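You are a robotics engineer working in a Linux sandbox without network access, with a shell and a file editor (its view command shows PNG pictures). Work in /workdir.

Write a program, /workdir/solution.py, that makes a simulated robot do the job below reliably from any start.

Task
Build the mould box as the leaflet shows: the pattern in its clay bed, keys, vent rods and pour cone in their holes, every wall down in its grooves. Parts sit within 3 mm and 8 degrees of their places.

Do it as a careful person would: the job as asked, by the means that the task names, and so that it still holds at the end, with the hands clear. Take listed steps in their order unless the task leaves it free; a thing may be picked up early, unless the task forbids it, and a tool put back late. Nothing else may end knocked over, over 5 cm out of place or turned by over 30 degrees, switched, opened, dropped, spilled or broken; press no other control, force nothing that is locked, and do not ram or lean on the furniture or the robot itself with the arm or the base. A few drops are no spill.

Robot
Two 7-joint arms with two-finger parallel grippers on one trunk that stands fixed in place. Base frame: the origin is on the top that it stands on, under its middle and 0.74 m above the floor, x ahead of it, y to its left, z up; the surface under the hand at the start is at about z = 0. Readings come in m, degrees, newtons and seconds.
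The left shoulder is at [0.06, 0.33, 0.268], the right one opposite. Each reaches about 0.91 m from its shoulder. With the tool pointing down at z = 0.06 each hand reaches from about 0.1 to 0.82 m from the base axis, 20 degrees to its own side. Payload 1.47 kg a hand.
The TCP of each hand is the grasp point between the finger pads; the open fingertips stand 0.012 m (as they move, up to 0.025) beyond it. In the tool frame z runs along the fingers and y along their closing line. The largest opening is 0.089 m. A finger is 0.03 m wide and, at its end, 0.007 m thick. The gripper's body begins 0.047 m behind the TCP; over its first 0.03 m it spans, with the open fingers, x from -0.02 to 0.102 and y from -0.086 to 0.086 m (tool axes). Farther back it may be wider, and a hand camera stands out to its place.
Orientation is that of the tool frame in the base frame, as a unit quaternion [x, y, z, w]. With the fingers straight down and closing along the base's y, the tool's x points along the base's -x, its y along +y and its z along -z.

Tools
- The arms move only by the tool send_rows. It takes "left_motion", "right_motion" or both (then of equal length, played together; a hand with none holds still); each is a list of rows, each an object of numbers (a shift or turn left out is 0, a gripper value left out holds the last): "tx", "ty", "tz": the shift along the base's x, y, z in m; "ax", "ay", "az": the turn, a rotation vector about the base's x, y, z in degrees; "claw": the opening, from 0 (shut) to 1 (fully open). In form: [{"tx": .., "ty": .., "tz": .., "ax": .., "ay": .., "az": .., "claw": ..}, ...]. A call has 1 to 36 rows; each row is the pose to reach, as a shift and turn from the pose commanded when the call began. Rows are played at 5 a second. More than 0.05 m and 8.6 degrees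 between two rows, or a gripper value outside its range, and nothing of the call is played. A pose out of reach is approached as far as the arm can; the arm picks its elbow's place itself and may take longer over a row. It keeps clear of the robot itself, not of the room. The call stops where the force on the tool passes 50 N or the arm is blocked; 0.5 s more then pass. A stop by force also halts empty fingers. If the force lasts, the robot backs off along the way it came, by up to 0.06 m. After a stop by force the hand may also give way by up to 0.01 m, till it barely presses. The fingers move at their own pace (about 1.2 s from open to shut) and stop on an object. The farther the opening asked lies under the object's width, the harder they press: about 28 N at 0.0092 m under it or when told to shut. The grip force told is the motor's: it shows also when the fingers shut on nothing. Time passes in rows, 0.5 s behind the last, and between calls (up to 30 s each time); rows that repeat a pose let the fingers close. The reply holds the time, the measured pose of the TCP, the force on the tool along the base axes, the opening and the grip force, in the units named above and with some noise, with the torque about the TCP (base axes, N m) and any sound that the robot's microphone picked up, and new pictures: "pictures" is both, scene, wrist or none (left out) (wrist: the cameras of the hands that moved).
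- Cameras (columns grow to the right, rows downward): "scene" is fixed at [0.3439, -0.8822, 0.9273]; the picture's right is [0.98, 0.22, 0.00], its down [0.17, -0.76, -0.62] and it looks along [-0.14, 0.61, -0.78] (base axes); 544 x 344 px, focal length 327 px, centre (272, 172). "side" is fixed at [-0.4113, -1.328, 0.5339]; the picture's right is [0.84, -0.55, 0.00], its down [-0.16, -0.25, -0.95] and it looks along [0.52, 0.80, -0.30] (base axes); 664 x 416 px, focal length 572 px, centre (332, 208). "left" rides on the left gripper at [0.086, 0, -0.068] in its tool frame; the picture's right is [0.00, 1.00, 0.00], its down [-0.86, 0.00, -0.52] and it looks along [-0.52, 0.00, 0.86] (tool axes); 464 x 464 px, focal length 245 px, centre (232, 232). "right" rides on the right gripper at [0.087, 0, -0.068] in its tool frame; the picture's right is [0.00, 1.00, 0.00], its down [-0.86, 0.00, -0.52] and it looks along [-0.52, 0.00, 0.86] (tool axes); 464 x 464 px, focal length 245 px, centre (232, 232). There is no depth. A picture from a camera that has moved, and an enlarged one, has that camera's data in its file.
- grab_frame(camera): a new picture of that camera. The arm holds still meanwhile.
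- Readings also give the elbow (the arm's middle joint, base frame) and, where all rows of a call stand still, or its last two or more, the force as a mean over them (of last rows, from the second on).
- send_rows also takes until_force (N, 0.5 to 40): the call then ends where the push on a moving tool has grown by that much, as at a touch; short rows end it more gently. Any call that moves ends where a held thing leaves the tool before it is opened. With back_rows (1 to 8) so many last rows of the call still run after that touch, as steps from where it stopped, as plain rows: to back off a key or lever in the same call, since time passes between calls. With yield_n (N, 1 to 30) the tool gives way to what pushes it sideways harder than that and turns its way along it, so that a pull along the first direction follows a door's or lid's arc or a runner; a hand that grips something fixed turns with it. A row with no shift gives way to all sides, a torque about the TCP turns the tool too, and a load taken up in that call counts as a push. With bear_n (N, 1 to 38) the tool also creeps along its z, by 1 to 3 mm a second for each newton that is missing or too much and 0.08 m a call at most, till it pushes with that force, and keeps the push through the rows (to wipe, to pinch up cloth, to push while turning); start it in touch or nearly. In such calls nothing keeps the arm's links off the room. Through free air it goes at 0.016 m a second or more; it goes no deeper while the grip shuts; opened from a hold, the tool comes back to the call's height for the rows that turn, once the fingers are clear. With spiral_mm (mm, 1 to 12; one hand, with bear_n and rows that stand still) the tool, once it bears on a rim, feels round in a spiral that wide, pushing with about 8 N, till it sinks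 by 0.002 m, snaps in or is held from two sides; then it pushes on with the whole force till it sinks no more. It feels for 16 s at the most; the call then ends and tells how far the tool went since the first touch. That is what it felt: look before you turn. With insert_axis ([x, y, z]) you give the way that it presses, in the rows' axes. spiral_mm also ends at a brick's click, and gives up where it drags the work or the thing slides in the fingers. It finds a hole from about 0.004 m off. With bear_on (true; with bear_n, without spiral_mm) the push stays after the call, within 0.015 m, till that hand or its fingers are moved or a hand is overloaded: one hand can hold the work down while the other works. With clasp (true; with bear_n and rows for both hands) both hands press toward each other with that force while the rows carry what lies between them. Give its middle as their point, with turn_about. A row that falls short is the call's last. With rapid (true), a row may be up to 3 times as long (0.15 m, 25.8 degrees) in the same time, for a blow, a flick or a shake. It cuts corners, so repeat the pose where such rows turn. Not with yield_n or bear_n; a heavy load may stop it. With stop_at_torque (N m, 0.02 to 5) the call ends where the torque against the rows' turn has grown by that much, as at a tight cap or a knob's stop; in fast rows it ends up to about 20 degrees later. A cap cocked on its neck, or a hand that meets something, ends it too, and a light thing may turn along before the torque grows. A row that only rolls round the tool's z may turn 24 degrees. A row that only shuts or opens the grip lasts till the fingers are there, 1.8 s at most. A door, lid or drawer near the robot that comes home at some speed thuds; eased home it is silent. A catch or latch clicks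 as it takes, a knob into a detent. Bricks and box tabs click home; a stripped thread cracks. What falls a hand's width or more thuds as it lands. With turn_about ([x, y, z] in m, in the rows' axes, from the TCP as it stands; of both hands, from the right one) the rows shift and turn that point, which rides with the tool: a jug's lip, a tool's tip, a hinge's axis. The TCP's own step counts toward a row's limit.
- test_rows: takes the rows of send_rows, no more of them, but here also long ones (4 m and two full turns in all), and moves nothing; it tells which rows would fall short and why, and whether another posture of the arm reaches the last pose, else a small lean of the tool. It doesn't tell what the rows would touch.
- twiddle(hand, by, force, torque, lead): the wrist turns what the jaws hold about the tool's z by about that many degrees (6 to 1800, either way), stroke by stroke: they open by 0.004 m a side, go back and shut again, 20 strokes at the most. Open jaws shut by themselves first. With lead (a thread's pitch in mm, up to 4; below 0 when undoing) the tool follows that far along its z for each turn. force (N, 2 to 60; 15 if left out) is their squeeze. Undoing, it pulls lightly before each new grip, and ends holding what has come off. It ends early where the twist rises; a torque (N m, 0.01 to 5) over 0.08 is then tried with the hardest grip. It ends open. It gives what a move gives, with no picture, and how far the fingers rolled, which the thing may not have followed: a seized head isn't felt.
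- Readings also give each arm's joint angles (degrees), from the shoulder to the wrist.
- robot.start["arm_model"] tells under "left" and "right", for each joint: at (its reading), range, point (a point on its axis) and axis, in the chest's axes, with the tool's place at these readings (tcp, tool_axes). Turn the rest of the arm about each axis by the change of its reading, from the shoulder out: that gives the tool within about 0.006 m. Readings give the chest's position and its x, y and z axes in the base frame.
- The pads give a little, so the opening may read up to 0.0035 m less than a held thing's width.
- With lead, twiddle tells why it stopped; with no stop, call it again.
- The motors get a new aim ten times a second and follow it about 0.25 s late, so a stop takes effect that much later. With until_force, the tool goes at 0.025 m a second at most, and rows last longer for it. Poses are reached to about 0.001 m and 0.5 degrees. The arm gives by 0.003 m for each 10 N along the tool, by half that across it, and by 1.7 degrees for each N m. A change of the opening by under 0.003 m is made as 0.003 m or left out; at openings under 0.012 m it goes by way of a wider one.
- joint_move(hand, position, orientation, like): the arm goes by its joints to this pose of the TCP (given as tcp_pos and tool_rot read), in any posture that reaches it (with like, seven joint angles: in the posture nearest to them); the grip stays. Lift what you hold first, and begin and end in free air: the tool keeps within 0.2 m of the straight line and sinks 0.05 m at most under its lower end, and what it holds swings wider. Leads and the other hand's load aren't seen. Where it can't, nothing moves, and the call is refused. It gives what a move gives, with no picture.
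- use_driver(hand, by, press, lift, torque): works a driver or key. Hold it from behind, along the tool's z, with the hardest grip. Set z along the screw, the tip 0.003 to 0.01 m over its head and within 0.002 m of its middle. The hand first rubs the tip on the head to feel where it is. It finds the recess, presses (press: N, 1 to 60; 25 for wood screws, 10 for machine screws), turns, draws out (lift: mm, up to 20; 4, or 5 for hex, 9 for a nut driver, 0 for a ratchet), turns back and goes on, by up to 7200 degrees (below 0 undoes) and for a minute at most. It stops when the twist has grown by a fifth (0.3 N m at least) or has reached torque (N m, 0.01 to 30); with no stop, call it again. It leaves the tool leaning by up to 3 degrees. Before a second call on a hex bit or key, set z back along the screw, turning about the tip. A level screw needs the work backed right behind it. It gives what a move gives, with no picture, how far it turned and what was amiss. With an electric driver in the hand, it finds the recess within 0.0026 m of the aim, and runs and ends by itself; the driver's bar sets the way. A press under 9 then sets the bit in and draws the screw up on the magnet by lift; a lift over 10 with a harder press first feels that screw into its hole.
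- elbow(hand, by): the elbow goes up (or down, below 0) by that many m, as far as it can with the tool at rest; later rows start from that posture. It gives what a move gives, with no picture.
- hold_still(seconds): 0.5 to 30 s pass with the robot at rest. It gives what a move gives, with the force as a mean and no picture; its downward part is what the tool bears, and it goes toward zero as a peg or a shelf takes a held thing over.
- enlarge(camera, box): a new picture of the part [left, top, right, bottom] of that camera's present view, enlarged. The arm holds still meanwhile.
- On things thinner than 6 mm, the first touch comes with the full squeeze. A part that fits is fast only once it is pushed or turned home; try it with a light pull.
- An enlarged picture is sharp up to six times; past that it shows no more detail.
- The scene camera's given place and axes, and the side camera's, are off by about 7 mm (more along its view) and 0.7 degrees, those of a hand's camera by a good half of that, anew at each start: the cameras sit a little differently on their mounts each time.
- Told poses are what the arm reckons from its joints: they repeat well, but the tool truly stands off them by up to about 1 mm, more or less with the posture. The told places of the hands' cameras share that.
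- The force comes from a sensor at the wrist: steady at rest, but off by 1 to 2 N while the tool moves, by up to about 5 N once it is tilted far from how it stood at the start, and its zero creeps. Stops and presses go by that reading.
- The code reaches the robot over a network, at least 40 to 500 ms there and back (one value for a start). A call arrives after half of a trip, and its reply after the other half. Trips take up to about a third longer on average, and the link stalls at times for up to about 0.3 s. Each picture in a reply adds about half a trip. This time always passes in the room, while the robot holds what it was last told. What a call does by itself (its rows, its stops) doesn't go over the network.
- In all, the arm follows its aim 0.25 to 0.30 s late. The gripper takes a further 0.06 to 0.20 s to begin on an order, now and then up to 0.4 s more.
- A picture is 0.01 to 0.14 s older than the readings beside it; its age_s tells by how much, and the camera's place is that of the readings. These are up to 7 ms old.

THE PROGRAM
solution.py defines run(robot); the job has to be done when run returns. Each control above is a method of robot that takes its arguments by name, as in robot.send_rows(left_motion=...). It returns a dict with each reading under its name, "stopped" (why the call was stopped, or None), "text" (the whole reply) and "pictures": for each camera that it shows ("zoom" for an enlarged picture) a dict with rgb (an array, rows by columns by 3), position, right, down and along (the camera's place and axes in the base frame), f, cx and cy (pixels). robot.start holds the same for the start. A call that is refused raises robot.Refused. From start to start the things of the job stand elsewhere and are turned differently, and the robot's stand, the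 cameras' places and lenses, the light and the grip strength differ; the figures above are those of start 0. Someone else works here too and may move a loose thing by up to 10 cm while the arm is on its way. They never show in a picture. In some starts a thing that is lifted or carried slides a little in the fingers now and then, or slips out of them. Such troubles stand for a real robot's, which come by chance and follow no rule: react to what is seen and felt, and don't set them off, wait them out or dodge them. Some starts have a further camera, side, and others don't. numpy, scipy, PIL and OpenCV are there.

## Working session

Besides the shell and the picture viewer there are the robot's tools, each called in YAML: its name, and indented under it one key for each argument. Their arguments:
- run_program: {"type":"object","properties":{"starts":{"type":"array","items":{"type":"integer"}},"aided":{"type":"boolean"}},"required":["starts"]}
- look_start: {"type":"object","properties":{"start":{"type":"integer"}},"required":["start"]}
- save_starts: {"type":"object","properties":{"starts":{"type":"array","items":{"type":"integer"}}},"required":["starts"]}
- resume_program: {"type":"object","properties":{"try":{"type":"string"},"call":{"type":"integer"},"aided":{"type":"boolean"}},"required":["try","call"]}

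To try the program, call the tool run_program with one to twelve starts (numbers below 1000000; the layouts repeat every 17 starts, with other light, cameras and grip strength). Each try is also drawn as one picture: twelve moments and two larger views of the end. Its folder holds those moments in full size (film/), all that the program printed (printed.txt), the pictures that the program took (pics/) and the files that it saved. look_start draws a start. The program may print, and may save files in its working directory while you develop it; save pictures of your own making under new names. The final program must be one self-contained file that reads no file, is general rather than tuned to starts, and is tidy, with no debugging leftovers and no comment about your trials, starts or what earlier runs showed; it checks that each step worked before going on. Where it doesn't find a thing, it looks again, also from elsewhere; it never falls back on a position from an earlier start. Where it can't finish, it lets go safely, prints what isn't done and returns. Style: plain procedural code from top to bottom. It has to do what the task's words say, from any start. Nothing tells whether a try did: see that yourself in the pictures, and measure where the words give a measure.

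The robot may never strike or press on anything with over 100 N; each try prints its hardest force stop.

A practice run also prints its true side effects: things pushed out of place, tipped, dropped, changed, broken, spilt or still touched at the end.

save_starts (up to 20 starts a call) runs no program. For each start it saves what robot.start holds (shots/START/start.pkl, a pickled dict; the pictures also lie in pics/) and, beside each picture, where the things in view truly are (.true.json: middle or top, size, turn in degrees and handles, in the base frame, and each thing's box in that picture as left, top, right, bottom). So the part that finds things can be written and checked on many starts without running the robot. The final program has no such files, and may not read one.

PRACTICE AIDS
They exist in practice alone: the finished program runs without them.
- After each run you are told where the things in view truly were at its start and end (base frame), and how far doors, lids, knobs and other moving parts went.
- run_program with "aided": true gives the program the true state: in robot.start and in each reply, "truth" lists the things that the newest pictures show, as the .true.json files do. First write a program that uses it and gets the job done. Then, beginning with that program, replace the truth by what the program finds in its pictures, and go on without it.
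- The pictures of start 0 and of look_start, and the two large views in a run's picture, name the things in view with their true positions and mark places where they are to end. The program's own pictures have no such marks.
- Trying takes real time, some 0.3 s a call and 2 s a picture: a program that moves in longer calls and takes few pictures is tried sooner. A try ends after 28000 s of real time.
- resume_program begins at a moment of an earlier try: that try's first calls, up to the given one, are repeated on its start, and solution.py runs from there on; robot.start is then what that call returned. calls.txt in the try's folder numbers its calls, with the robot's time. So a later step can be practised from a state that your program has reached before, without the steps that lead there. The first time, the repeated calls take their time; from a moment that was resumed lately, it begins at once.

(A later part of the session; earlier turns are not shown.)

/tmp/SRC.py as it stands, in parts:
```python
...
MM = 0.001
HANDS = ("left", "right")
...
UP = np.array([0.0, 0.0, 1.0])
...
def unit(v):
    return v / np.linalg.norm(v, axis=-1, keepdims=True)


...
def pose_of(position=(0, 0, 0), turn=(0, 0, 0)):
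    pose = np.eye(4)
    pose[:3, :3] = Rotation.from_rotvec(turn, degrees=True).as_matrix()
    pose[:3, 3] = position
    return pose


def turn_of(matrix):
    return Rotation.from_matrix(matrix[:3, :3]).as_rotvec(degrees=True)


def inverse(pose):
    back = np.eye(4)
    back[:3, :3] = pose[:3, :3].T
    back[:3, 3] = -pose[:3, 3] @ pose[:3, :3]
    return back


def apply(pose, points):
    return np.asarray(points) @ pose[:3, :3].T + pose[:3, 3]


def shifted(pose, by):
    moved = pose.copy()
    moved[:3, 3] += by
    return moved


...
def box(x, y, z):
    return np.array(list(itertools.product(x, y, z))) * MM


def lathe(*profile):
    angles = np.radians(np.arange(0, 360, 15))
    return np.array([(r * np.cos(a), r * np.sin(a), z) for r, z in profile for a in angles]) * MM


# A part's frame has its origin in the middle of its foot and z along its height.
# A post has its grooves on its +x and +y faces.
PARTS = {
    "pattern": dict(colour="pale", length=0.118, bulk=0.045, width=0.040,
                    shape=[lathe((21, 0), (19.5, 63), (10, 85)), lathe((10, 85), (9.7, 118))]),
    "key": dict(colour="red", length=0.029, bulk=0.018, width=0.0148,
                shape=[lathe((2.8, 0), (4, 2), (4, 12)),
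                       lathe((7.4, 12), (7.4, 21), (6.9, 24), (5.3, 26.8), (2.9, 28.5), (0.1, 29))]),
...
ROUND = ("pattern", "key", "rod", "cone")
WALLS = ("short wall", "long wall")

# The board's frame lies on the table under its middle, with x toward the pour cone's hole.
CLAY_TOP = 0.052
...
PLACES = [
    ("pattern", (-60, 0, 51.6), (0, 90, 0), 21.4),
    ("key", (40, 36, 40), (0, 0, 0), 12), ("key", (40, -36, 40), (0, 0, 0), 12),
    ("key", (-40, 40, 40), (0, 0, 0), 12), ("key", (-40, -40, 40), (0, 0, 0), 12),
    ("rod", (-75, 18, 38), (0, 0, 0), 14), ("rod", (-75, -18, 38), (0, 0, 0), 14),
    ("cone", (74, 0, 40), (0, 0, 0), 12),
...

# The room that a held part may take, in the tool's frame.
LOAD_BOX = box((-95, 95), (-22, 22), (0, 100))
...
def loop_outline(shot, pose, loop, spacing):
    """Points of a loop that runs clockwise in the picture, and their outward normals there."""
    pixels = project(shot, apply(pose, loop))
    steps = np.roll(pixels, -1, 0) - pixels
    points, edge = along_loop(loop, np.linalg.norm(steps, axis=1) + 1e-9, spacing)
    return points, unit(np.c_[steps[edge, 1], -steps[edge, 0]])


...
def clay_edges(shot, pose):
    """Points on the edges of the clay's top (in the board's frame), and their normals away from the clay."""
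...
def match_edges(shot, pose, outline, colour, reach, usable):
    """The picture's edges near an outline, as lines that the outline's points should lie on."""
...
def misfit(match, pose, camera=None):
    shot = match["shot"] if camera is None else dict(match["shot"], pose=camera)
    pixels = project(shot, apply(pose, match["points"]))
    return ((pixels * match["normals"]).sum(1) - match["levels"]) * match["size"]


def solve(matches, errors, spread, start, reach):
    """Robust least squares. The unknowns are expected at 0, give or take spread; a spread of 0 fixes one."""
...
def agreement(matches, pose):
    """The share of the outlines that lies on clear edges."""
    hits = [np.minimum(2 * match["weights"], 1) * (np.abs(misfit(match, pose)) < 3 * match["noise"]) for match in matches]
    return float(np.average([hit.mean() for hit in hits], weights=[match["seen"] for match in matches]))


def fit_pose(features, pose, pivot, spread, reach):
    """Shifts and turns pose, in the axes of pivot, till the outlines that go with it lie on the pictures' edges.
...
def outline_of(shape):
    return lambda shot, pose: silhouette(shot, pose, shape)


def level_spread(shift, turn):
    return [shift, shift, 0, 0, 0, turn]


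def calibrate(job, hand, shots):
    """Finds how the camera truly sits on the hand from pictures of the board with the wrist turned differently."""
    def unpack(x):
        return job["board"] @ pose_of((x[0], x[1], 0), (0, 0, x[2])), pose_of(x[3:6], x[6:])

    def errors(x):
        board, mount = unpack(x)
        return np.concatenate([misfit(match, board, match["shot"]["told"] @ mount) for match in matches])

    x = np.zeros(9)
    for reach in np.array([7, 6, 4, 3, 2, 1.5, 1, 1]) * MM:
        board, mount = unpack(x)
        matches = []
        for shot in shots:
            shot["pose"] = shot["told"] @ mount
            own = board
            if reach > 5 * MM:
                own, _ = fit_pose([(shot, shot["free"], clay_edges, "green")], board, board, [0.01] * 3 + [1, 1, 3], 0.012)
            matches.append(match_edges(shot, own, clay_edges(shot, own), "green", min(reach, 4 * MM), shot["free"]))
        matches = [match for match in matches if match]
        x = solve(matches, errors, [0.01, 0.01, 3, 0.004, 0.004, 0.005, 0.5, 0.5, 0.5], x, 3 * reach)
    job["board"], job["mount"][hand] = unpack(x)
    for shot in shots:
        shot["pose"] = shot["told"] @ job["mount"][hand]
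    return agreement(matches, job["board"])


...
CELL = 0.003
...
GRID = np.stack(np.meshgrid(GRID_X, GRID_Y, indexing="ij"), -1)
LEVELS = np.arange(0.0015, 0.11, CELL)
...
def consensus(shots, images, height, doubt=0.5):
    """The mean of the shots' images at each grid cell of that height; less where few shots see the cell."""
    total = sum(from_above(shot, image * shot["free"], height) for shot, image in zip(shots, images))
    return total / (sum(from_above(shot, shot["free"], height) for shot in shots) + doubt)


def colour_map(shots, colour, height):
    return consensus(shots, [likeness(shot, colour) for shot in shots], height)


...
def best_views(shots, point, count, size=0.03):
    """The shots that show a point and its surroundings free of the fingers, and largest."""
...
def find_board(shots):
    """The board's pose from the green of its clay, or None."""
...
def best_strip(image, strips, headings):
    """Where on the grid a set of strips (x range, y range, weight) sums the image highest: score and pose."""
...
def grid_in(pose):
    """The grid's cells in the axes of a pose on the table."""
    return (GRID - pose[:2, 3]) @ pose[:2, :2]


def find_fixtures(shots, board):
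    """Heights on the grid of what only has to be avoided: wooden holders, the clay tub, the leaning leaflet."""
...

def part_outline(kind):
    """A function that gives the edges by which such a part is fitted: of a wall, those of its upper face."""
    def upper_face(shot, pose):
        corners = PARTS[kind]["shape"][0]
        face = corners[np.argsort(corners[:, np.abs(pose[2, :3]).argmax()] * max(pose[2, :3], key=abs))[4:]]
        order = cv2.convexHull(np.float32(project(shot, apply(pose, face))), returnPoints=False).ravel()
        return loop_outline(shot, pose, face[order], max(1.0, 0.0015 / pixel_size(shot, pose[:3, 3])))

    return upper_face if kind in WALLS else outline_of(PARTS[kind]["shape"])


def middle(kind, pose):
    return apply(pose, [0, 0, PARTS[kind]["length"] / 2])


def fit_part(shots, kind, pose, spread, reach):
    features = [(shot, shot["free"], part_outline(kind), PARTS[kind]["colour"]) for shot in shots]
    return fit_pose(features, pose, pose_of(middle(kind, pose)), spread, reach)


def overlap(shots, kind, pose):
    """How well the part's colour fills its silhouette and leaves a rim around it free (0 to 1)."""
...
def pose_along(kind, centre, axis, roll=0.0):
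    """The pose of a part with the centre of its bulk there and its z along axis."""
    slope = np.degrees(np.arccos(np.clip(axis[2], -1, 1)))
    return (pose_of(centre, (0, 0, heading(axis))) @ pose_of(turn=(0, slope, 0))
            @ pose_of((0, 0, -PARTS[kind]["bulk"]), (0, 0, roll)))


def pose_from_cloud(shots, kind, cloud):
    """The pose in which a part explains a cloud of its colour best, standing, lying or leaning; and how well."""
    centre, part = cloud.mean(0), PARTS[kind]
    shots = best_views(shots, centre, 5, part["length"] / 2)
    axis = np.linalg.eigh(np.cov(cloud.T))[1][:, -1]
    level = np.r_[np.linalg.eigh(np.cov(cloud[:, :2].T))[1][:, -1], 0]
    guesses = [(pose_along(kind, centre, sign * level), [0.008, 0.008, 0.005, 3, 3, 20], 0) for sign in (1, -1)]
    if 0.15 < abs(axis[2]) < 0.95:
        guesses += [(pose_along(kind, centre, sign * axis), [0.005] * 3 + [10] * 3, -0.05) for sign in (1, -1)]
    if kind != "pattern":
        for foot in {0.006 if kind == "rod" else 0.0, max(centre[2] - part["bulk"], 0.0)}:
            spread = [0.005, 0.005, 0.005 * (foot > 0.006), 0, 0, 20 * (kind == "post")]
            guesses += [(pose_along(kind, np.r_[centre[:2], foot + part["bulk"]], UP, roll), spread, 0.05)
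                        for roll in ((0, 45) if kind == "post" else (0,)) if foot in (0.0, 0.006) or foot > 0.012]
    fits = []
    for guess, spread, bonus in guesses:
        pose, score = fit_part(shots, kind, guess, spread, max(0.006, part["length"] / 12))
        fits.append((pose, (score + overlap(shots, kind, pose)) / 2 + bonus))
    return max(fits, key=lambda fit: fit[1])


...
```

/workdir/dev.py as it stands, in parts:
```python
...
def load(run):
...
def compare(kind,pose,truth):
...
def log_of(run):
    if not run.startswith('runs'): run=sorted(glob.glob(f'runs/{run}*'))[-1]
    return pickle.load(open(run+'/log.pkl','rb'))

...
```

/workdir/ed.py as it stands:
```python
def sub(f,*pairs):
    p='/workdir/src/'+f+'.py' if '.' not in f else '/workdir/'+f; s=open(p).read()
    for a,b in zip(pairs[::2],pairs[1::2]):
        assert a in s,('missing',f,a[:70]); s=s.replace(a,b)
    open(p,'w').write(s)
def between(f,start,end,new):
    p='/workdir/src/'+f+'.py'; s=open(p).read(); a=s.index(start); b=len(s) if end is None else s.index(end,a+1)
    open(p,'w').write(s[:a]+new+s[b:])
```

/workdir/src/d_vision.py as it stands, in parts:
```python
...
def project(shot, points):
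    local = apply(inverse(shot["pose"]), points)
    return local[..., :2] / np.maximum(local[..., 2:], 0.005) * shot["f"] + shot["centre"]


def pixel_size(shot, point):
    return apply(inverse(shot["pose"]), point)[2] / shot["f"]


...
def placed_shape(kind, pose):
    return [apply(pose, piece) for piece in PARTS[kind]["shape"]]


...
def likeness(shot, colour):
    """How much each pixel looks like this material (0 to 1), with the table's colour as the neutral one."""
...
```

```bash
cd /workdir && python3 - <<'EOF'
from ed import *
between('e_fit','def calibrate(',None,'''def fingertip_edges(shot):
    """Points on the outline of the open fingertips (in the tool's frame), and their normals into the fingers."""
    points, normals = [], []
    for side, ends in itertools.product((1, -1), FINGERTIP_EDGES):
        points.append(np.linspace(*ends, 8) * (1, side, 1) * MM)
        across, down = np.diff(project(shot, apply(shot["tool"], points[-1][[0, -1]])), axis=0)[0]
        normals.append(np.tile(side * unit(np.array([down, -across])), (8, 1)))
    return np.vstack(points), np.vstack(normals)


def calibrate(job, hand, shots, close):
    """Finds how the camera truly sits on the hand, and with it where the board is; returns how well that fits.

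    All shots show the open fingers. The close ones show the board, each with the wrist turned differently.
    """
    def unpack(x):
        board = job["board"] @ pose_of((x[0], x[1], 0), (0, 0, x[2]))
        return [shifted(board, sway) for sway in x[9:].reshape(-1, 3)], pose_of(x[3:6], x[6:9])

    def errors(x):
        boards, mount = unpack(x)
        return np.concatenate([misfit(match, pose, match["shot"]["told"] @ mount)
                               for match, pose in zip(matches, boards + [shot["tool"] for shot in shots]) if match])

    spread = [0.01, 0.01, 3, 0.004, 0.004, 0.005, 0.5, 0.5, 0.5] + [0.0004] * 3 * len(close)
    x = np.zeros(len(spread))
    for reach in np.array([7, 6, 4, 3, 2, 1.5, 1, 1]) * MM:
        boards, mount = unpack(x)
        matches = []
        for shot in shots + close:
            shot["pose"] = shot["told"] @ mount
        for shot, board in zip(close, boards):
            if reach > 5 * MM:
                features = [(shot, shot["free"], clay_edges, "green")]
                board, _ = fit_pose(features, board, board, [0.01, 0.01, 0.01, 1, 1, 3], 0.012)
            matches.append(match_edges(shot, board, clay_edges(shot, board), "green", min(reach, 4 * MM), shot["free"]))
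        for shot in shots if reach < 5 * MM else []:
            matches.append(match_edges(shot, shot["tool"], fingertip_edges(shot), "any", reach, shot["free"] | True))
        if not all(matches[:len(close)]):
            return 0.0
        x = solve([match for match in matches if match], errors, spread, x, 3 * reach)
    job["board"], job["mount"][hand] = job["board"] @ pose_of((x[0], x[1], 0), (0, 0, x[2])), unpack(x)[1]
    for shot in shots + close:
        shot["pose"] = shot["told"] @ job["mount"][hand]
    return agreement(matches[:len(close)], job["board"])
''')
sub('b_model','''# The room that a held''','''# Edges of an open finger as its hand's camera sees them, in the tool's frame (mm).
FINGERTIP_EDGES = [((15, 51.8, 3.5), (15, 51.8, 9.5)), ((15, 51.1, 10.5), (15, 47.8, 10.5)),
                   ((13, 44.6, 11), (-13, 44.6, 11)), ((-15, 44.6, 9), (-15, 44.6, -14))]
# The room that a held''')
between('f_find','def part_outline(','def middle(','''def face_of(kind, direction):
    """A function that gives the outline of the face of a wall or post that looks most nearly in that direction."""
    def outline(shot, pose):
        corners, facing = PARTS[kind]["shape"][0], direction @ pose[:3, :3]
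        face = corners[np.argsort(corners[:, np.abs(facing).argmax()] * max(facing, key=abs))[4:]]
        order = cv2.convexHull(np.float32(project(shot, apply(pose, face))), returnPoints=False).ravel()
        return loop_outline(shot, pose, face[order], max(1.0, 0.0015 / pixel_size(shot, middle(kind, pose))))

    return outline


def part_outline(kind):
    return face_of(kind, UP) if kind in WALLS else outline_of(PARTS[kind]["shape"])


''')
EOF
cat > t8.py <<'EOF'
from dev import *
np.set_printoptions(linewidth=200,suppress=True)
M={}
for r in (0,2,3,4,5,6):
    L=log_of(f'011_start{r}'); l=[l for l in L if l['tag']=='stations'][0]; sh=[unpack(s) for s in l['shots']]
    for h in HANDS:
        own=[s for s in sh if s['hand']==h]
        for s in own: s['pose']=s['told']
        job=dict(board=find_board(own[:-3]) if h=='left' else job['board'],mount={})
        t=time.time(); q=calibrate(job,h,own[:-3],own[-3:]); m=job['mount'][h]; M[r,h]=m
        print(r,h,round(q,2),(m[:3,3]*1000).round(1),turn_of(m).round(2),round(time.time()-t,1))
pickle.dump(M,open('mounts011.pkl','wb'))
EOF
python3 t8.py
```

```text
0 left 1.0 [-4.9  1.7 -1.9] [-0.18 -0.06  0.51] 0.6
0 right 1.0 [2.2 3.  0.7] [-0.02 -0.07  0.04] 0.8
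2 left 1.0 [ 7.5 -1.   2. ] [ 0.5   0.23 -0.18] 0.6
2 right 1.0 [ 2.  -1.5  1.2] [ 0.05  0.09 -0.12] 0.7
3 left 1.0 [-2.4  4.2  5.8] [ 0.21 -0.22  0.32] 0.6
3 right 0.99 [ 1.2 -1.1  5.7] [ 0.47 -0.38 -0.28] 0.7
4 left 0.99 [ 1.8 -2.5  0.2] [-0.03  0.41  0.01] 0.6
4 right 1.0 [ -1.2   2.9 -11.7] [ 0.17 -0.15 -0.11] 0.7
5 left 1.0 [-4.5 -0.6 -4.9] [ 0.05 -0.17  0.16] 0.6
5 right 1.0 [-2.7 -7.6  0.5] [-0.04 -0.11 -0.02] 0.7
6 left 1.0 [ 2.2  1.8 -2.1] [ 0.2  -0.05 -0.28] 0.6
6 right 1.0 [-3.4 -0.3  3.3] [ 0.12  0.5  -0.1 ] 0.7
```

```bash
cd /workdir && cat > t6.py <<'EOF'
from dev import *
np.set_printoptions(linewidth=200,suppress=True)
def ends_of(outline):
    def ends(shot, pose):
        points, normals = outline(shot, pose)
        keep = np.abs(normals[:, 1]) > 0.6
        return points[keep], normals[keep]
    return ends
def see(close, kind, pose):
    tool=close['tool']; ahead=unit(np.cross(tool[:3,1],-UP))
    pivot=pose_of(apply(tool,[0,0,0.015])); pivot[:3,:3]=np.c_[ahead,np.cross(-UP,ahead),-UP]
    O=[outline_of(PARTS[kind]['shape'])]+[face_of(kind,UP)]*(kind in WALLS)+[face_of(kind,tool[:3,0])]*(kind=='post')
    U=close['free']|True
    fits=[]
    for slide in np.arange(0,.03,.004):
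        p,s=fit_pose([(close,U,ends_of(o),PARTS[kind]['colour']) for o in O],shifted(pose,-UP*slide),pivot,[.0005,0,.002,0,0,0],.003)
        fits.append((round(s,2),p,round((pose[2,3]-p[2,3])*1000,1)))
    s,p,sl=max(fits,key=lambda f:f[0]-.002*abs(f[2]))
    p2,s2=fit_pose([(close,U,o,PARTS[kind]['colour']) for o in O],shifted(pose,-UP*sl*MM),pivot,[.0005,.0003,.001,.2,.4,.2],.002)
    return p2,s2,pivot,[(f[0],float(f[2])) for f in fits]
M=pickle.load(open('mounts011.pkl','rb'))
R={}
for r in (0,2,3,4,5,6):
    L=log_of(f'011_start{r}')
    for l in L:
        if l['tag']=='held':
            s=unpack(l['shot']); k=l['kind']; s['pose']=s['told']@M[r,s['hand']]
            p,sc,pv,al=see(s,k,l['before'])
            c=compare(k,l['before'],l['truth'])
            if np.abs(c[0]).max()>50: c=([0,0,0],)
            m=inverse(pv)@p@inverse(l['before'])@pv
            R.setdefault(k,[]).append(np.r_[m[:3,3]*1000-(0,0,c[0][2]),turn_of(m),sc])
            if abs(c[0][2])>2 or abs(m[2,3])>.0018: print(r,l['n'],k[:6],(m[:3,3]*1000).round(1),turn_of(m).round(1),'true',c[0][2],al[:6])
for k,v in R.items(): print(k,len(v),np.mean(v,0).round(2),np.std(v,0).round(2),np.min(v,0)[-1].round(2))
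EOF
python3 t6.py 0 | cut -c1-200
```

```text
0 169 rod [-0.   0.1 15.4] [-0.1  0.  -0. ] true 15.8 [(0.09, 2.5), (0.17, 6.3), (0.2, 10.8), (0.87, 15.2), (0.86, 15.3), (0.86, 15.4)]
0 253 post [-0.9 -0.1 -1.8] [ 0.2  0.1 -0. ] true 0.4 [(0.65, -2.3), (0.65, -2.3), (0.41, -0.6), (0.01, 11.7), (0.0, 16.0), (0.3, 22.6)]
0 347 long w [-0.8  0.   3.8] [-0.  -0.1 -0.2] true 0 [(0.82, 3.5), (0.82, 3.6), (0.81, 3.6), (0.61, 11.7), (0.61, 14.8), (0.61, 17.6)]
4 97 key [ 0.  -0.   2.1] [ 0.  0. -0.] true 0.2 [(1.0, 1.9), (1.0, 2.3), (1.0, 2.7), (1.0, 3.1), (0.01, 15.9), (0.0, 20.0)]
4 236 post [-0.6  0.2  1.9] [ 0.2  0.4 -0. ] true 3.4 [(0.48, 0.6), (0.48, 0.6), (0.28, 3.5), (0.01, 12.3), (0.11, 17.1), (0.11, 17.3)]
5 212 post [ 0.  -0.2  2.7] [ 0.1  0.1 -0. ] true 2.3 [(0.67, 2.6), (0.67, 2.6), (0.67, 2.6), (0.67, 2.7), (0.01, 17.0), (0.0, 19.8)]
5 270 short  [-0.7 -0.1  5.5] [-0.1  0.1 -0.1] true 4.2 [(0.62, -1.3), (0.97, 5.9), (0.98, 5.9), (0.97, 5.9), (0.11, 13.9), (0.05, 19.1)]
6 309 long w [-0.1  0.1  5. ] [-0.  -0.2 -0.1] true 0.5 [(0.74, 1.1), (0.95, 5.8), (0.69, 5.6), (0.06, 11.9), (0.14, 15.8), (0.12, 22.3)]
pattern 6 [-0.1  -0.09 -0.08  0.    0.08 -0.09  0.72] [0.3  0.06 0.19 0.   0.11 0.14 0.09] 0.6
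key 22 [-0.2   0.01  0.53  0.   -0.09 -0.    0.87] [0.11 0.05 0.54 0.03 0.05 0.   0.06] 0.74
rod 11 [-0.16 -0.01 -0.08  0.   -0.08  0.    0.71] [0.07 0.07 0.36 0.05 0.05 0.   0.05] 0.59
cone 4 [ 0.11 -0.14 -0.15  0.05  0.01  0.    0.76] [0.05 0.21 0.2  0.08 0.04 0.   0.04] 0.72
post 22 [-0.41 -0.02 -0.31  0.01  0.13 -0.01  0.78] [0.46 0.17 0.95 0.29 0.23 0.02 0.05] 0.65
short wall 9 [-0.26 -0.11  0.63 -0.05  0.1   0.06  0.8 ] [0.23 0.08 0.41 0.08 0.1  0.11 0.1 ] 0.58
long wall 9 [-0.29  0.01  1.29  0.02  0.14 -0.06  0.81] [0.3  0.1  1.59 0.06 0.19 0.05 0.06] 0.72
```

```bash
cd /workdir
python3 - <<'EOF'
from ed import *
between('b_model','# A part\'s frame','ROUND =','''# A part's frame has its origin in the middle of its foot and z along its height; bulk is how high up its colour
# is thickest. rests are the heights of that point (mm) and the slopes of z from the vertical in which it stays put.
# A post has its grooves on its +x and +y faces.
PARTS = {
    "pattern": dict(colour="pale", length=0.118, bulk=0.045, width=0.040, rests=[(28, 90), (19.9, 91.4), (45, 0)],
                    shape=[lathe((21, 0), (19.5, 63), (10, 85)), lathe((10, 85), (9.7, 118))]),
    "key": dict(colour="red", length=0.029, bulk=0.018, width=0.0148, rests=[(18, 0), (7.4, 90), (11, 180)],
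                shape=[lathe((2.8, 0), (4, 2), (4, 12)),
                       lathe((7.4, 12), (7.4, 21), (6.9, 24), (5.3, 26.8), (2.9, 28.5), (0.1, 29))]),
    "rod": dict(colour="brass", length=0.060, bulk=0.030, width=0.006, rests=[(36, 0), (3, 90)],
                shape=[lathe((2, 0), (3, 1.5), (3, 58.5), (2, 60))]),
    "cone": dict(colour="blue", length=0.058, bulk=0.040, width=0.0285, rests=[(40, 0), (12.7, 80.2), (18, 180)],
                 shape=[lathe((3.6, 0), (5, 2), (5, 12)), lathe((8, 12), (8, 24)),
                        lathe((8, 24), (14.25, 48), (14.25, 58))]),
    "post": dict(colour="orange", length=0.088, bulk=0.044, width=0.0258, rests=[(44, 0), (12.9, 90)],
                 shape=[box((-12.9, 12.9), (-12.9, 12.9), (0, 88))]),
    "short wall": dict(colour="white", length=0.072, bulk=0.036, width=0.006, rests=[(42, 0)],
                       shape=[box((-55.5, 55.5), (-3, 3), (0, 72))]),
    "long wall": dict(colour="white", length=0.072, bulk=0.036, width=0.006, rests=[(42, 0)],
                      shape=[box((-93.5, 93.5), (-3, 3), (0, 72))]),
}
''')
sub('b_model','''WALLS = ("short wall", "long wall")
''','''WALLS = ("short wall", "long wall")
HEADED = ("pattern", "key", "cone")
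''')
between('f_find','def pose_from_cloud(',None,'''def guesses_for(kind, cloud):
    """Poses that a part might have in a cloud of its colour: each with its freedom and a bonus for being likely."""
    centre = cloud.mean(0)
    axis = np.linalg.eigh(np.cov(cloud.T))[1][:, -1]
    level = np.r_[np.linalg.eigh(np.cov(cloud[:, :2].T))[1][:, -1], 0]
    signs = (1, -1) if kind in HEADED else (1,)
    guesses = []
    for height, slope in PARTS[kind]["rests"]:
        plumb = slope % 180 == 0
        turning = 20 * (kind == "post" or not plumb)
        for sign, roll in ((1, 0), (1, 45))[:1 + (kind == "post")] if plumb else [(sign, 0) for sign in signs]:
            direction = sign * level * np.sin(np.radians(slope)) + UP * np.cos(np.radians(slope))
            guesses.append((pose_along(kind, np.r_[centre[:2], height * MM], direction, roll),
                            level_spread(0.008, turning), 0.06))
            if centre[2] > height * MM + 0.008:
                guesses.append((pose_along(kind, centre, direction, roll), [0.006, 0.006, 0.008, 0, 0, turning], 0.02))
    if abs(axis[2]) < 0.97:
        guesses += [(pose_along(kind, centre, sign * axis), [0.005] * 3 + [10] * 3, 0.0) for sign in signs]
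    return guesses


def pose_from_cloud(shots, kind, cloud):
    """The pose in which a part explains a cloud of its colour best, standing, lying or leaning; and how well."""
    shots = best_views(shots, cloud.mean(0), 5, PARTS[kind]["length"] / 2)
    fits = []
    for guess, spread, bonus in guesses_for(kind, cloud):
        pose, score = fit_part(shots, kind, guess, spread, max(0.006, PARTS[kind]["length"] / 12))
        sunk = np.vstack(placed_shape(kind, pose))[:, 2].min() < -0.003
        fits.append((pose, (score + overlap(shots, kind, pose)) / 2 + bonus - 0.2 * sunk))
    return max(fits, key=lambda fit: fit[1])


def distance_from_axis(kind, pose, points):
    local = apply(inverse(pose), points)
    return np.linalg.norm(local - np.clip(local * UP, 0, PARTS[kind]["length"]), axis=-1)


def find_coloured(shots, kind, count, allowed):
    """Poses of up to so many parts of a kind, where the shots agree on its colour in allowed space."""
    part = PARTS[kind]
    volume = np.dstack([colour_map(shots, part["colour"], height) for height in LEVELS]) * allowed
    volume = ndimage.uniform_filter(volume, max(1, int(part["width"] / CELL / 2)) | 1)
    found = []
    for _ in range(count + 4):
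        peak = np.unravel_index(volume.argmax(), volume.shape)
        if volume[peak] < 0.2 or sum(score > 0.7 for _, score in found) >= count:
            break
        reach = int(part["length"] / CELL)
        window = tuple(slice(max(index - reach, 0), index + reach + 1) for index in peak[:2])
        near = volume[window]
        rows, columns, levels = np.indices(near.shape)
        points = np.concatenate([GRID[window][rows, columns], LEVELS[levels][..., None]], axis=3)
        labels, _ = ndimage.label(near > 0.7 * volume[peak], np.ones((3, 3, 3)))
        core = labels == labels.ravel()[near.argmax()]
        core = ndimage.binary_dilation(core) if core.sum() < 8 else core
        pose, score = pose_from_cloud(shots, kind, points[core])
        near[ndimage.distance_transform_edt(~core) * CELL < part["width"] / 2 + 0.004] = 0
        if score > 0.6:
            near[distance_from_axis(kind, pose, points) < part["width"] / 2 + 0.006] = 0
        found.append((pose, score))
        found = [fit for fit in found if not any(
            rival[1] > fit[1] and distance_from_axis(kind, rival[0], middle(kind, fit[0])) < 0.8 * part["width"]
            for rival in found)]
    return [pose for pose, score in sorted(found, key=lambda fit: -fit[1])[:count] if score > 0.45]


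def upper_edge(kind):
    """The strips that make the picture of a standing wall from above: a bright line with less around it."""
    half = PARTS[kind]["shape"][0][:, 0].max()
    return ([((-half, half), (-0.003, 0.003), 1)]
            + [((-half, half), np.sort([sign * 0.005, sign * 0.011]), -0.45) for sign in (1, -1)]
            + [(np.sort([sign * (half + 0.002), sign * (half + 0.012)]), (-0.003, 0.003), -0.15) for sign in (1, -1)])


def find_walls(shots, counts, allowed):
    """Kinds and poses of the walls that stand in the rack, from the bright lines of their upper edges."""
    images = [likeness(shot, "white") * np.exp(np.minimum(likeness(shot, "light"), 1.0)) for shot in shots]
    bright = consensus(shots, images, 0.078) * allowed[..., -1]
    found = []
    for _ in range(sum(counts.values()) + 2):
        lines = {kind: best_strip(bright, upper_edge(kind), np.arange(0, 180, 2)) for kind in WALLS}
        fits = []
        for kind, (_, line) in lines.items():
            pose = shifted(line, 0.006 * UP)
            views = best_views(shots, middle(kind, pose), 4, 0.07)
            fits.append((kind, *fit_part(views, kind, pose, level_spread(0.004, 2), 0.004)))
        kind, pose, score = max(fits, key=lambda fit: fit[2] + lines[fit[0]][0] / max(line[0] for line in lines.values()))
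        half = PARTS[kind]["shape"][0][:, 0].max()
        bright = np.where((np.abs(grid_in(lines[kind][1])) < (half + 0.01, 0.008)).all(2), 0, bright)
        print('   wall', kind, pose[:2, 3].round(3), [round(f[2], 2) for f in fits], [round(float(l[0]), 2) for l in lines.values()])  #dev
        if score > 0.55:
            found.append((kind, pose, score))
        if all(sum(fit[0] == kind for fit in found) >= counts[kind] for kind in WALLS):
            break
    found.sort(key=lambda fit: -fit[2])
    return [fit[:2] for kind in WALLS for fit in [fit for fit in found if fit[0] == kind][:counts[kind]]]
''')
EOF
cat > t5.py <<'EOF'
from dev import *
from multiprocessing import Pool
import io,contextlib
def one(r):
  out=io.StringIO()
  with contextlib.redirect_stdout(out):
    L=log_of(r); l=[l for l in L if l['tag']=='stations'][int(sys.argv[1])]; shots=[unpack(s) for s in l['shots']]
    if r.startswith('011'):
        M=pickle.load(open('mounts011.pkl','rb'))
        for s in shots: s['pose']=s['told']@M[int(r[9:]),s['hand']]
    heights=find_fixtures(shots,l['board']); allowed=(heights<0.03)[...,None]&(LEVELS>0)
    print('==',r)
    for kind in list(PARTS)[:5]:
        n=sum(p[0]==kind for p in PLACES); t=time.time()
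        F=find_coloured(shots,kind,n,allowed)
        C=[compare(kind,p,l['truth']) for p in F]
        print(kind,len(F),'/',n,'max',max(np.abs(c[0]).max() for c in C),[c for c in C if np.abs(c[0]).max()>2.5 or c[1]>5],'%.0fs'%(time.time()-t),end='; ')
    print()
    print([(k[0],compare(k,p,l['truth'])[0]) for k,p in find_walls(shots,{k:2 for k in WALLS},allowed)])
  return out.getvalue()
if __name__=='__main__':
    cv2.setNumThreads(1)
    for o in Pool(4).map(one,sys.argv[2:]): print(o,end='')
EOF
nproc; time OMP_NUM_THREADS=1 python3 t5.py 0 011_start{0,2,3,4,5,6} | cut -c1-260
```

```text
2multiprocessing.pool.RemoteTraceback: 
"""
Traceback (most recent call last):
  File "/workdir/t5.py", line 17, in one
    print(kind,len(F),'/',n,'max',max(np.abs(c[0]).max() for c in C),[c for c in C if np.abs(c[0]).max()>2.5 or c[1]>5],'%.0fs'%(time.time()-t),end='; ')
                                  ~~~^^^^^^^^^^^^^^^^^^^^^^^^^^^^^^^
ValueError: max() iterable argument is empty
"""

The above exception was the direct cause of the following exception:

Traceback (most recent call last):
  File "/workdir/t5.py", line 23, in <module>
    for o in Pool(4).map(one,sys.argv[2:]): print(o,end='')
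             ~~~~~~~~~~~^^^^^^^^^^^^^^^^^^
ValueError: max() iterable argument is empty

real	1m7.144s
user	2m2.605s
sys	0m1.390s
```

```bash
cd /workdir && ls && wc -l src/*.py && cat src/a_head.py src/b_model.py
```

```text
ba0.py
build.py
cal9.pkl
cals.pkl
colstat.py
dev.py
ed.py
exp_survey.py
exp_track.py
explib.py
meas1.py
meas2.py
meas3.py
mont.py
mosaic.py
mounts011.pkl
pics
runs
sheet.py
shots
solution.py
src
src_v1
start0
summ.py
t1.py
t2.py
t3.py
t4.py
t5.py
t6.py
t7.py
t8.py
v1.py
view
   79 src/a_head.py
   86 src/b_model.py
  165 src/c_motion.py
   96 src/d_vision.py
  194 src/e_fit.py
  245 src/f_find.py
  195 src/g_plan.py
  238 src/h_job.py
   69 src/x_dev.py
 1367 total
"""Builds the mould box: pattern, keys, vent rods, pour cone, corner posts, short walls, long walls."""
import functools
import itertools

import cv2
import numpy as np
from scipy import ndimage
from scipy.spatial import ConvexHull
from scipy.spatial.transform import Rotation

MM = 0.001
HANDS = ("left", "right")
SIDE = {"left": 1, "right": -1}
SHOULDER = {"left": np.array([0.06, 0.33, 0.268]), "right": np.array([0.06, -0.33, 0.268])}
FULL_OPENING = 0.0888
UP = np.array([0.0, 0.0, 1.0])


# ---------------------------------------------------------------- poses (4 x 4 matrices, degrees)

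def unit(v):
    return v / np.linalg.norm(v, axis=-1, keepdims=True)


def wrap(angle):
    return (angle + 180.0) % 360.0 - 180.0


def heading(v):
    return np.degrees(np.arctan2(v[1], v[0]))


def pose_of(position=(0, 0, 0), turn=(0, 0, 0)):
    pose = np.eye(4)
    pose[:3, :3] = Rotation.from_rotvec(turn, degrees=True).as_matrix()
    pose[:3, 3] = position
    return pose


def turn_of(matrix):
    return Rotation.from_matrix(matrix[:3, :3]).as_rotvec(degrees=True)


def inverse(pose):
    back = np.eye(4)
    back[:3, :3] = pose[:3, :3].T
    back[:3, 3] = -pose[:3, 3] @ pose[:3, :3]
    return back


def apply(pose, points):
    return np.asarray(points) @ pose[:3, :3].T + pose[:3, 3]


def shifted(pose, by):
    moved = pose.copy()
    moved[:3, 3] += by
    return moved


def gap_between(first, second):
    """How far two poses lie apart, and by how many degrees they are turned."""
    cosine = (np.trace(first[:3, :3].T @ second[:3, :3]) - 1) / 2
    return np.linalg.norm(second[:3, 3] - first[:3, 3]), np.degrees(np.arccos(np.clip(cosine, -1, 1)))


def is_near(first, second, shift, turn):
    return all(np.less_equal(gap_between(first, second), (shift, turn)))


def blend(first, second, part):
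    pose = pose_of(turn=turn_of(second @ inverse(first)) * part) @ first
    pose[:3, 3] = first[:3, 3] + (second[:3, 3] - first[:3, 3]) * part
    return pose


def tool_pose(position, yaw, tilt=0.0):
    """Fingers down with the camera's side toward yaw; a tilt above 0 lifts the camera's side."""
    return pose_of(position, (0, 0, yaw)) @ pose_of(turn=(0, -tilt, 0)) @ pose_of(turn=(180, 0, 0))


# ---------------------------------------------------------------- shapes (lists of convex pieces, given in mm)

def box(x, y, z):
    return np.array(list(itertools.product(x, y, z))) * MM


def lathe(*profile):
    angles = np.radians(np.arange(0, 360, 15))
    return np.array([(r * np.cos(a), r * np.sin(a), z) for r, z in profile for a in angles]) * MM


# A part's frame has its origin in the middle of its foot and z along its height; bulk is how high up its colour
# is thickest. rests are the heights of that point (mm) and the slopes of z from the vertical in which it stays put.
# A post has its grooves on its +x and +y faces.
PARTS = {
    "pattern": dict(colour="pale", length=0.118, bulk=0.045, width=0.040, rests=[(28, 90), (19.9, 91.4), (45, 0)],
                    shape=[lathe((21, 0), (19.5, 63), (10, 85)), lathe((10, 85), (9.7, 118))]),
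    "key": dict(colour="red", length=0.029, bulk=0.018, width=0.0148, rests=[(18, 0), (7.4, 90), (11, 180)],
                shape=[lathe((2.8, 0), (4, 2), (4, 12)),
                       lathe((7.4, 12), (7.4, 21), (6.9, 24), (5.3, 26.8), (2.9, 28.5), (0.1, 29))]),
    "rod": dict(colour="brass", length=0.060, bulk=0.030, width=0.006, rests=[(36, 0), (3, 90)],
                shape=[lathe((2, 0), (3, 1.5), (3, 58.5), (2, 60))]),
    "cone": dict(colour="blue", length=0.058, bulk=0.040, width=0.0285, rests=[(40, 0), (12.7, 80.2), (18, 180)],
                 shape=[lathe((3.6, 0), (5, 2), (5, 12)), lathe((8, 12), (8, 24)),
                        lathe((8, 24), (14.25, 48), (14.25, 58))]),
    "post": dict(colour="orange", length=0.088, bulk=0.044, width=0.0258, rests=[(44, 0), (12.9, 90)],
                 shape=[box((-12.9, 12.9), (-12.9, 12.9), (0, 88))]),
    "short wall": dict(colour="white", length=0.072, bulk=0.036, width=0.006, rests=[(42, 0)],
                       shape=[box((-55.5, 55.5), (-3, 3), (0, 72))]),
    "long wall": dict(colour="white", length=0.072, bulk=0.036, width=0.006, rests=[(42, 0)],
                      shape=[box((-93.5, 93.5), (-3, 3), (0, 72))]),
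}
ROUND = ("pattern", "key", "rod", "cone")
WALLS = ("short wall", "long wall")
HEADED = ("pattern", "key", "cone")

# The board's frame lies on the table under its middle, with x toward the pour cone's hole.
CLAY_TOP = 0.052
BOARD_SHAPE = [box((-128, 128), (-90, 90), (0, 24)), box((-95.6, 95.6), (-47.3, 47.3), (24, 52)),
               box((-85.2, 85.2), (-57.7, 57.7), (24, 52))]
CLAY_OUTLINE = [(95.6, 47.3), (85.2, 47.3), (85.2, 57.7), (-85.2, 57.7), (-85.2, 47.3), (-95.6, 47.3)]
BED_OUTLINE = [(-60.35, 21.35), (2.8, 19.9), (24.8, 10.55), (58.35, 9.85)]
HOLE_RADIUS = {"key": 4.2, "rod": 3.2, "cone": 5.2}

# The places of the parts in the leaflet's order: kind, foot (mm), turn (degrees), depth it goes in (mm).
PLACES = [
    ("pattern", (-60, 0, 51.6), (0, 90, 0), 21.4),
    ("key", (40, 36, 40), (0, 0, 0), 12), ("key", (40, -36, 40), (0, 0, 0), 12),
    ("key", (-40, 40, 40), (0, 0, 0), 12), ("key", (-40, -40, 40), (0, 0, 0), 12),
    ("rod", (-75, 18, 38), (0, 0, 0), 14), ("rod", (-75, -18, 38), (0, 0, 0), 14),
    ("cone", (74, 0, 40), (0, 0, 0), 12),
    ("post", (100, 62, 10.4), (0, 0, 180), 13.6), ("post", (-100, 62, 10.4), (0, 0, -90), 13.6),
    ("post", (-100, -62, 10.4), (0, 0, 0), 13.6), ("post", (100, -62, 10.4), (0, 0, 90), 13.6),
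    ("short wall", (100, 0, 24), (0, 0, 90), 74.4), ("short wall", (-100, 0, 24), (0, 0, 90), 74.4),
    ("long wall", (0, 62, 24), (0, 0, 0), 74.4), ("long wall", (0, -62, 24), (0, 0, 0), 74.4),
]


# Edges of an open finger as its hand's camera sees them, in the tool's frame (mm).
FINGERTIP_EDGES = [((15, 51.8, 3.5), (15, 51.8, 9.5)), ((15, 51.1, 10.5), (15, 47.8, 10.5)),
                   ((13, 44.6, 11), (-13, 44.6, 11)), ((-15, 44.6, 9), (-15, 44.6, -14))]
# The room that a held part may take, in the tool's frame.
LOAD_BOX = box((-95, 95), (-22, 22), (0, 100))


def fingertip(opening):
    """How far the fingertips stand beyond the TCP."""
    return np.sqrt(0.055 ** 2 - (opening / 2 - 0.009) ** 2) - 0.030


def finger_boxes(opening):
    gap, tip = opening / 2 / MM, fingertip(opening) / MM
    boxes = [box((-16, 16), (-gap - 42, gap + 42), (-80, tip - 48))]
    for side in (1, -1):
        boxes.append(box((-16, 16), (side * gap, side * (gap + 7)), (tip - 48, tip)))
        boxes.append(box((-9, 9), (side * gap, side * (gap + 13.5)), (tip - 48, tip - 8)))
    return boxes


def hand_boxes(opening):
    return finger_boxes(opening) + [
        box((-24, 24), (-62, 62), (-100, -47)), box((-64, 44), (-62, 62), (-160, -90)),
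        box((66, 104), (-18, 18), (-90, -47)), box((0, 104), (-14, 14), (-145, -85)),
        box((-55, 55), (-55, 55), (-300, -160))]
```

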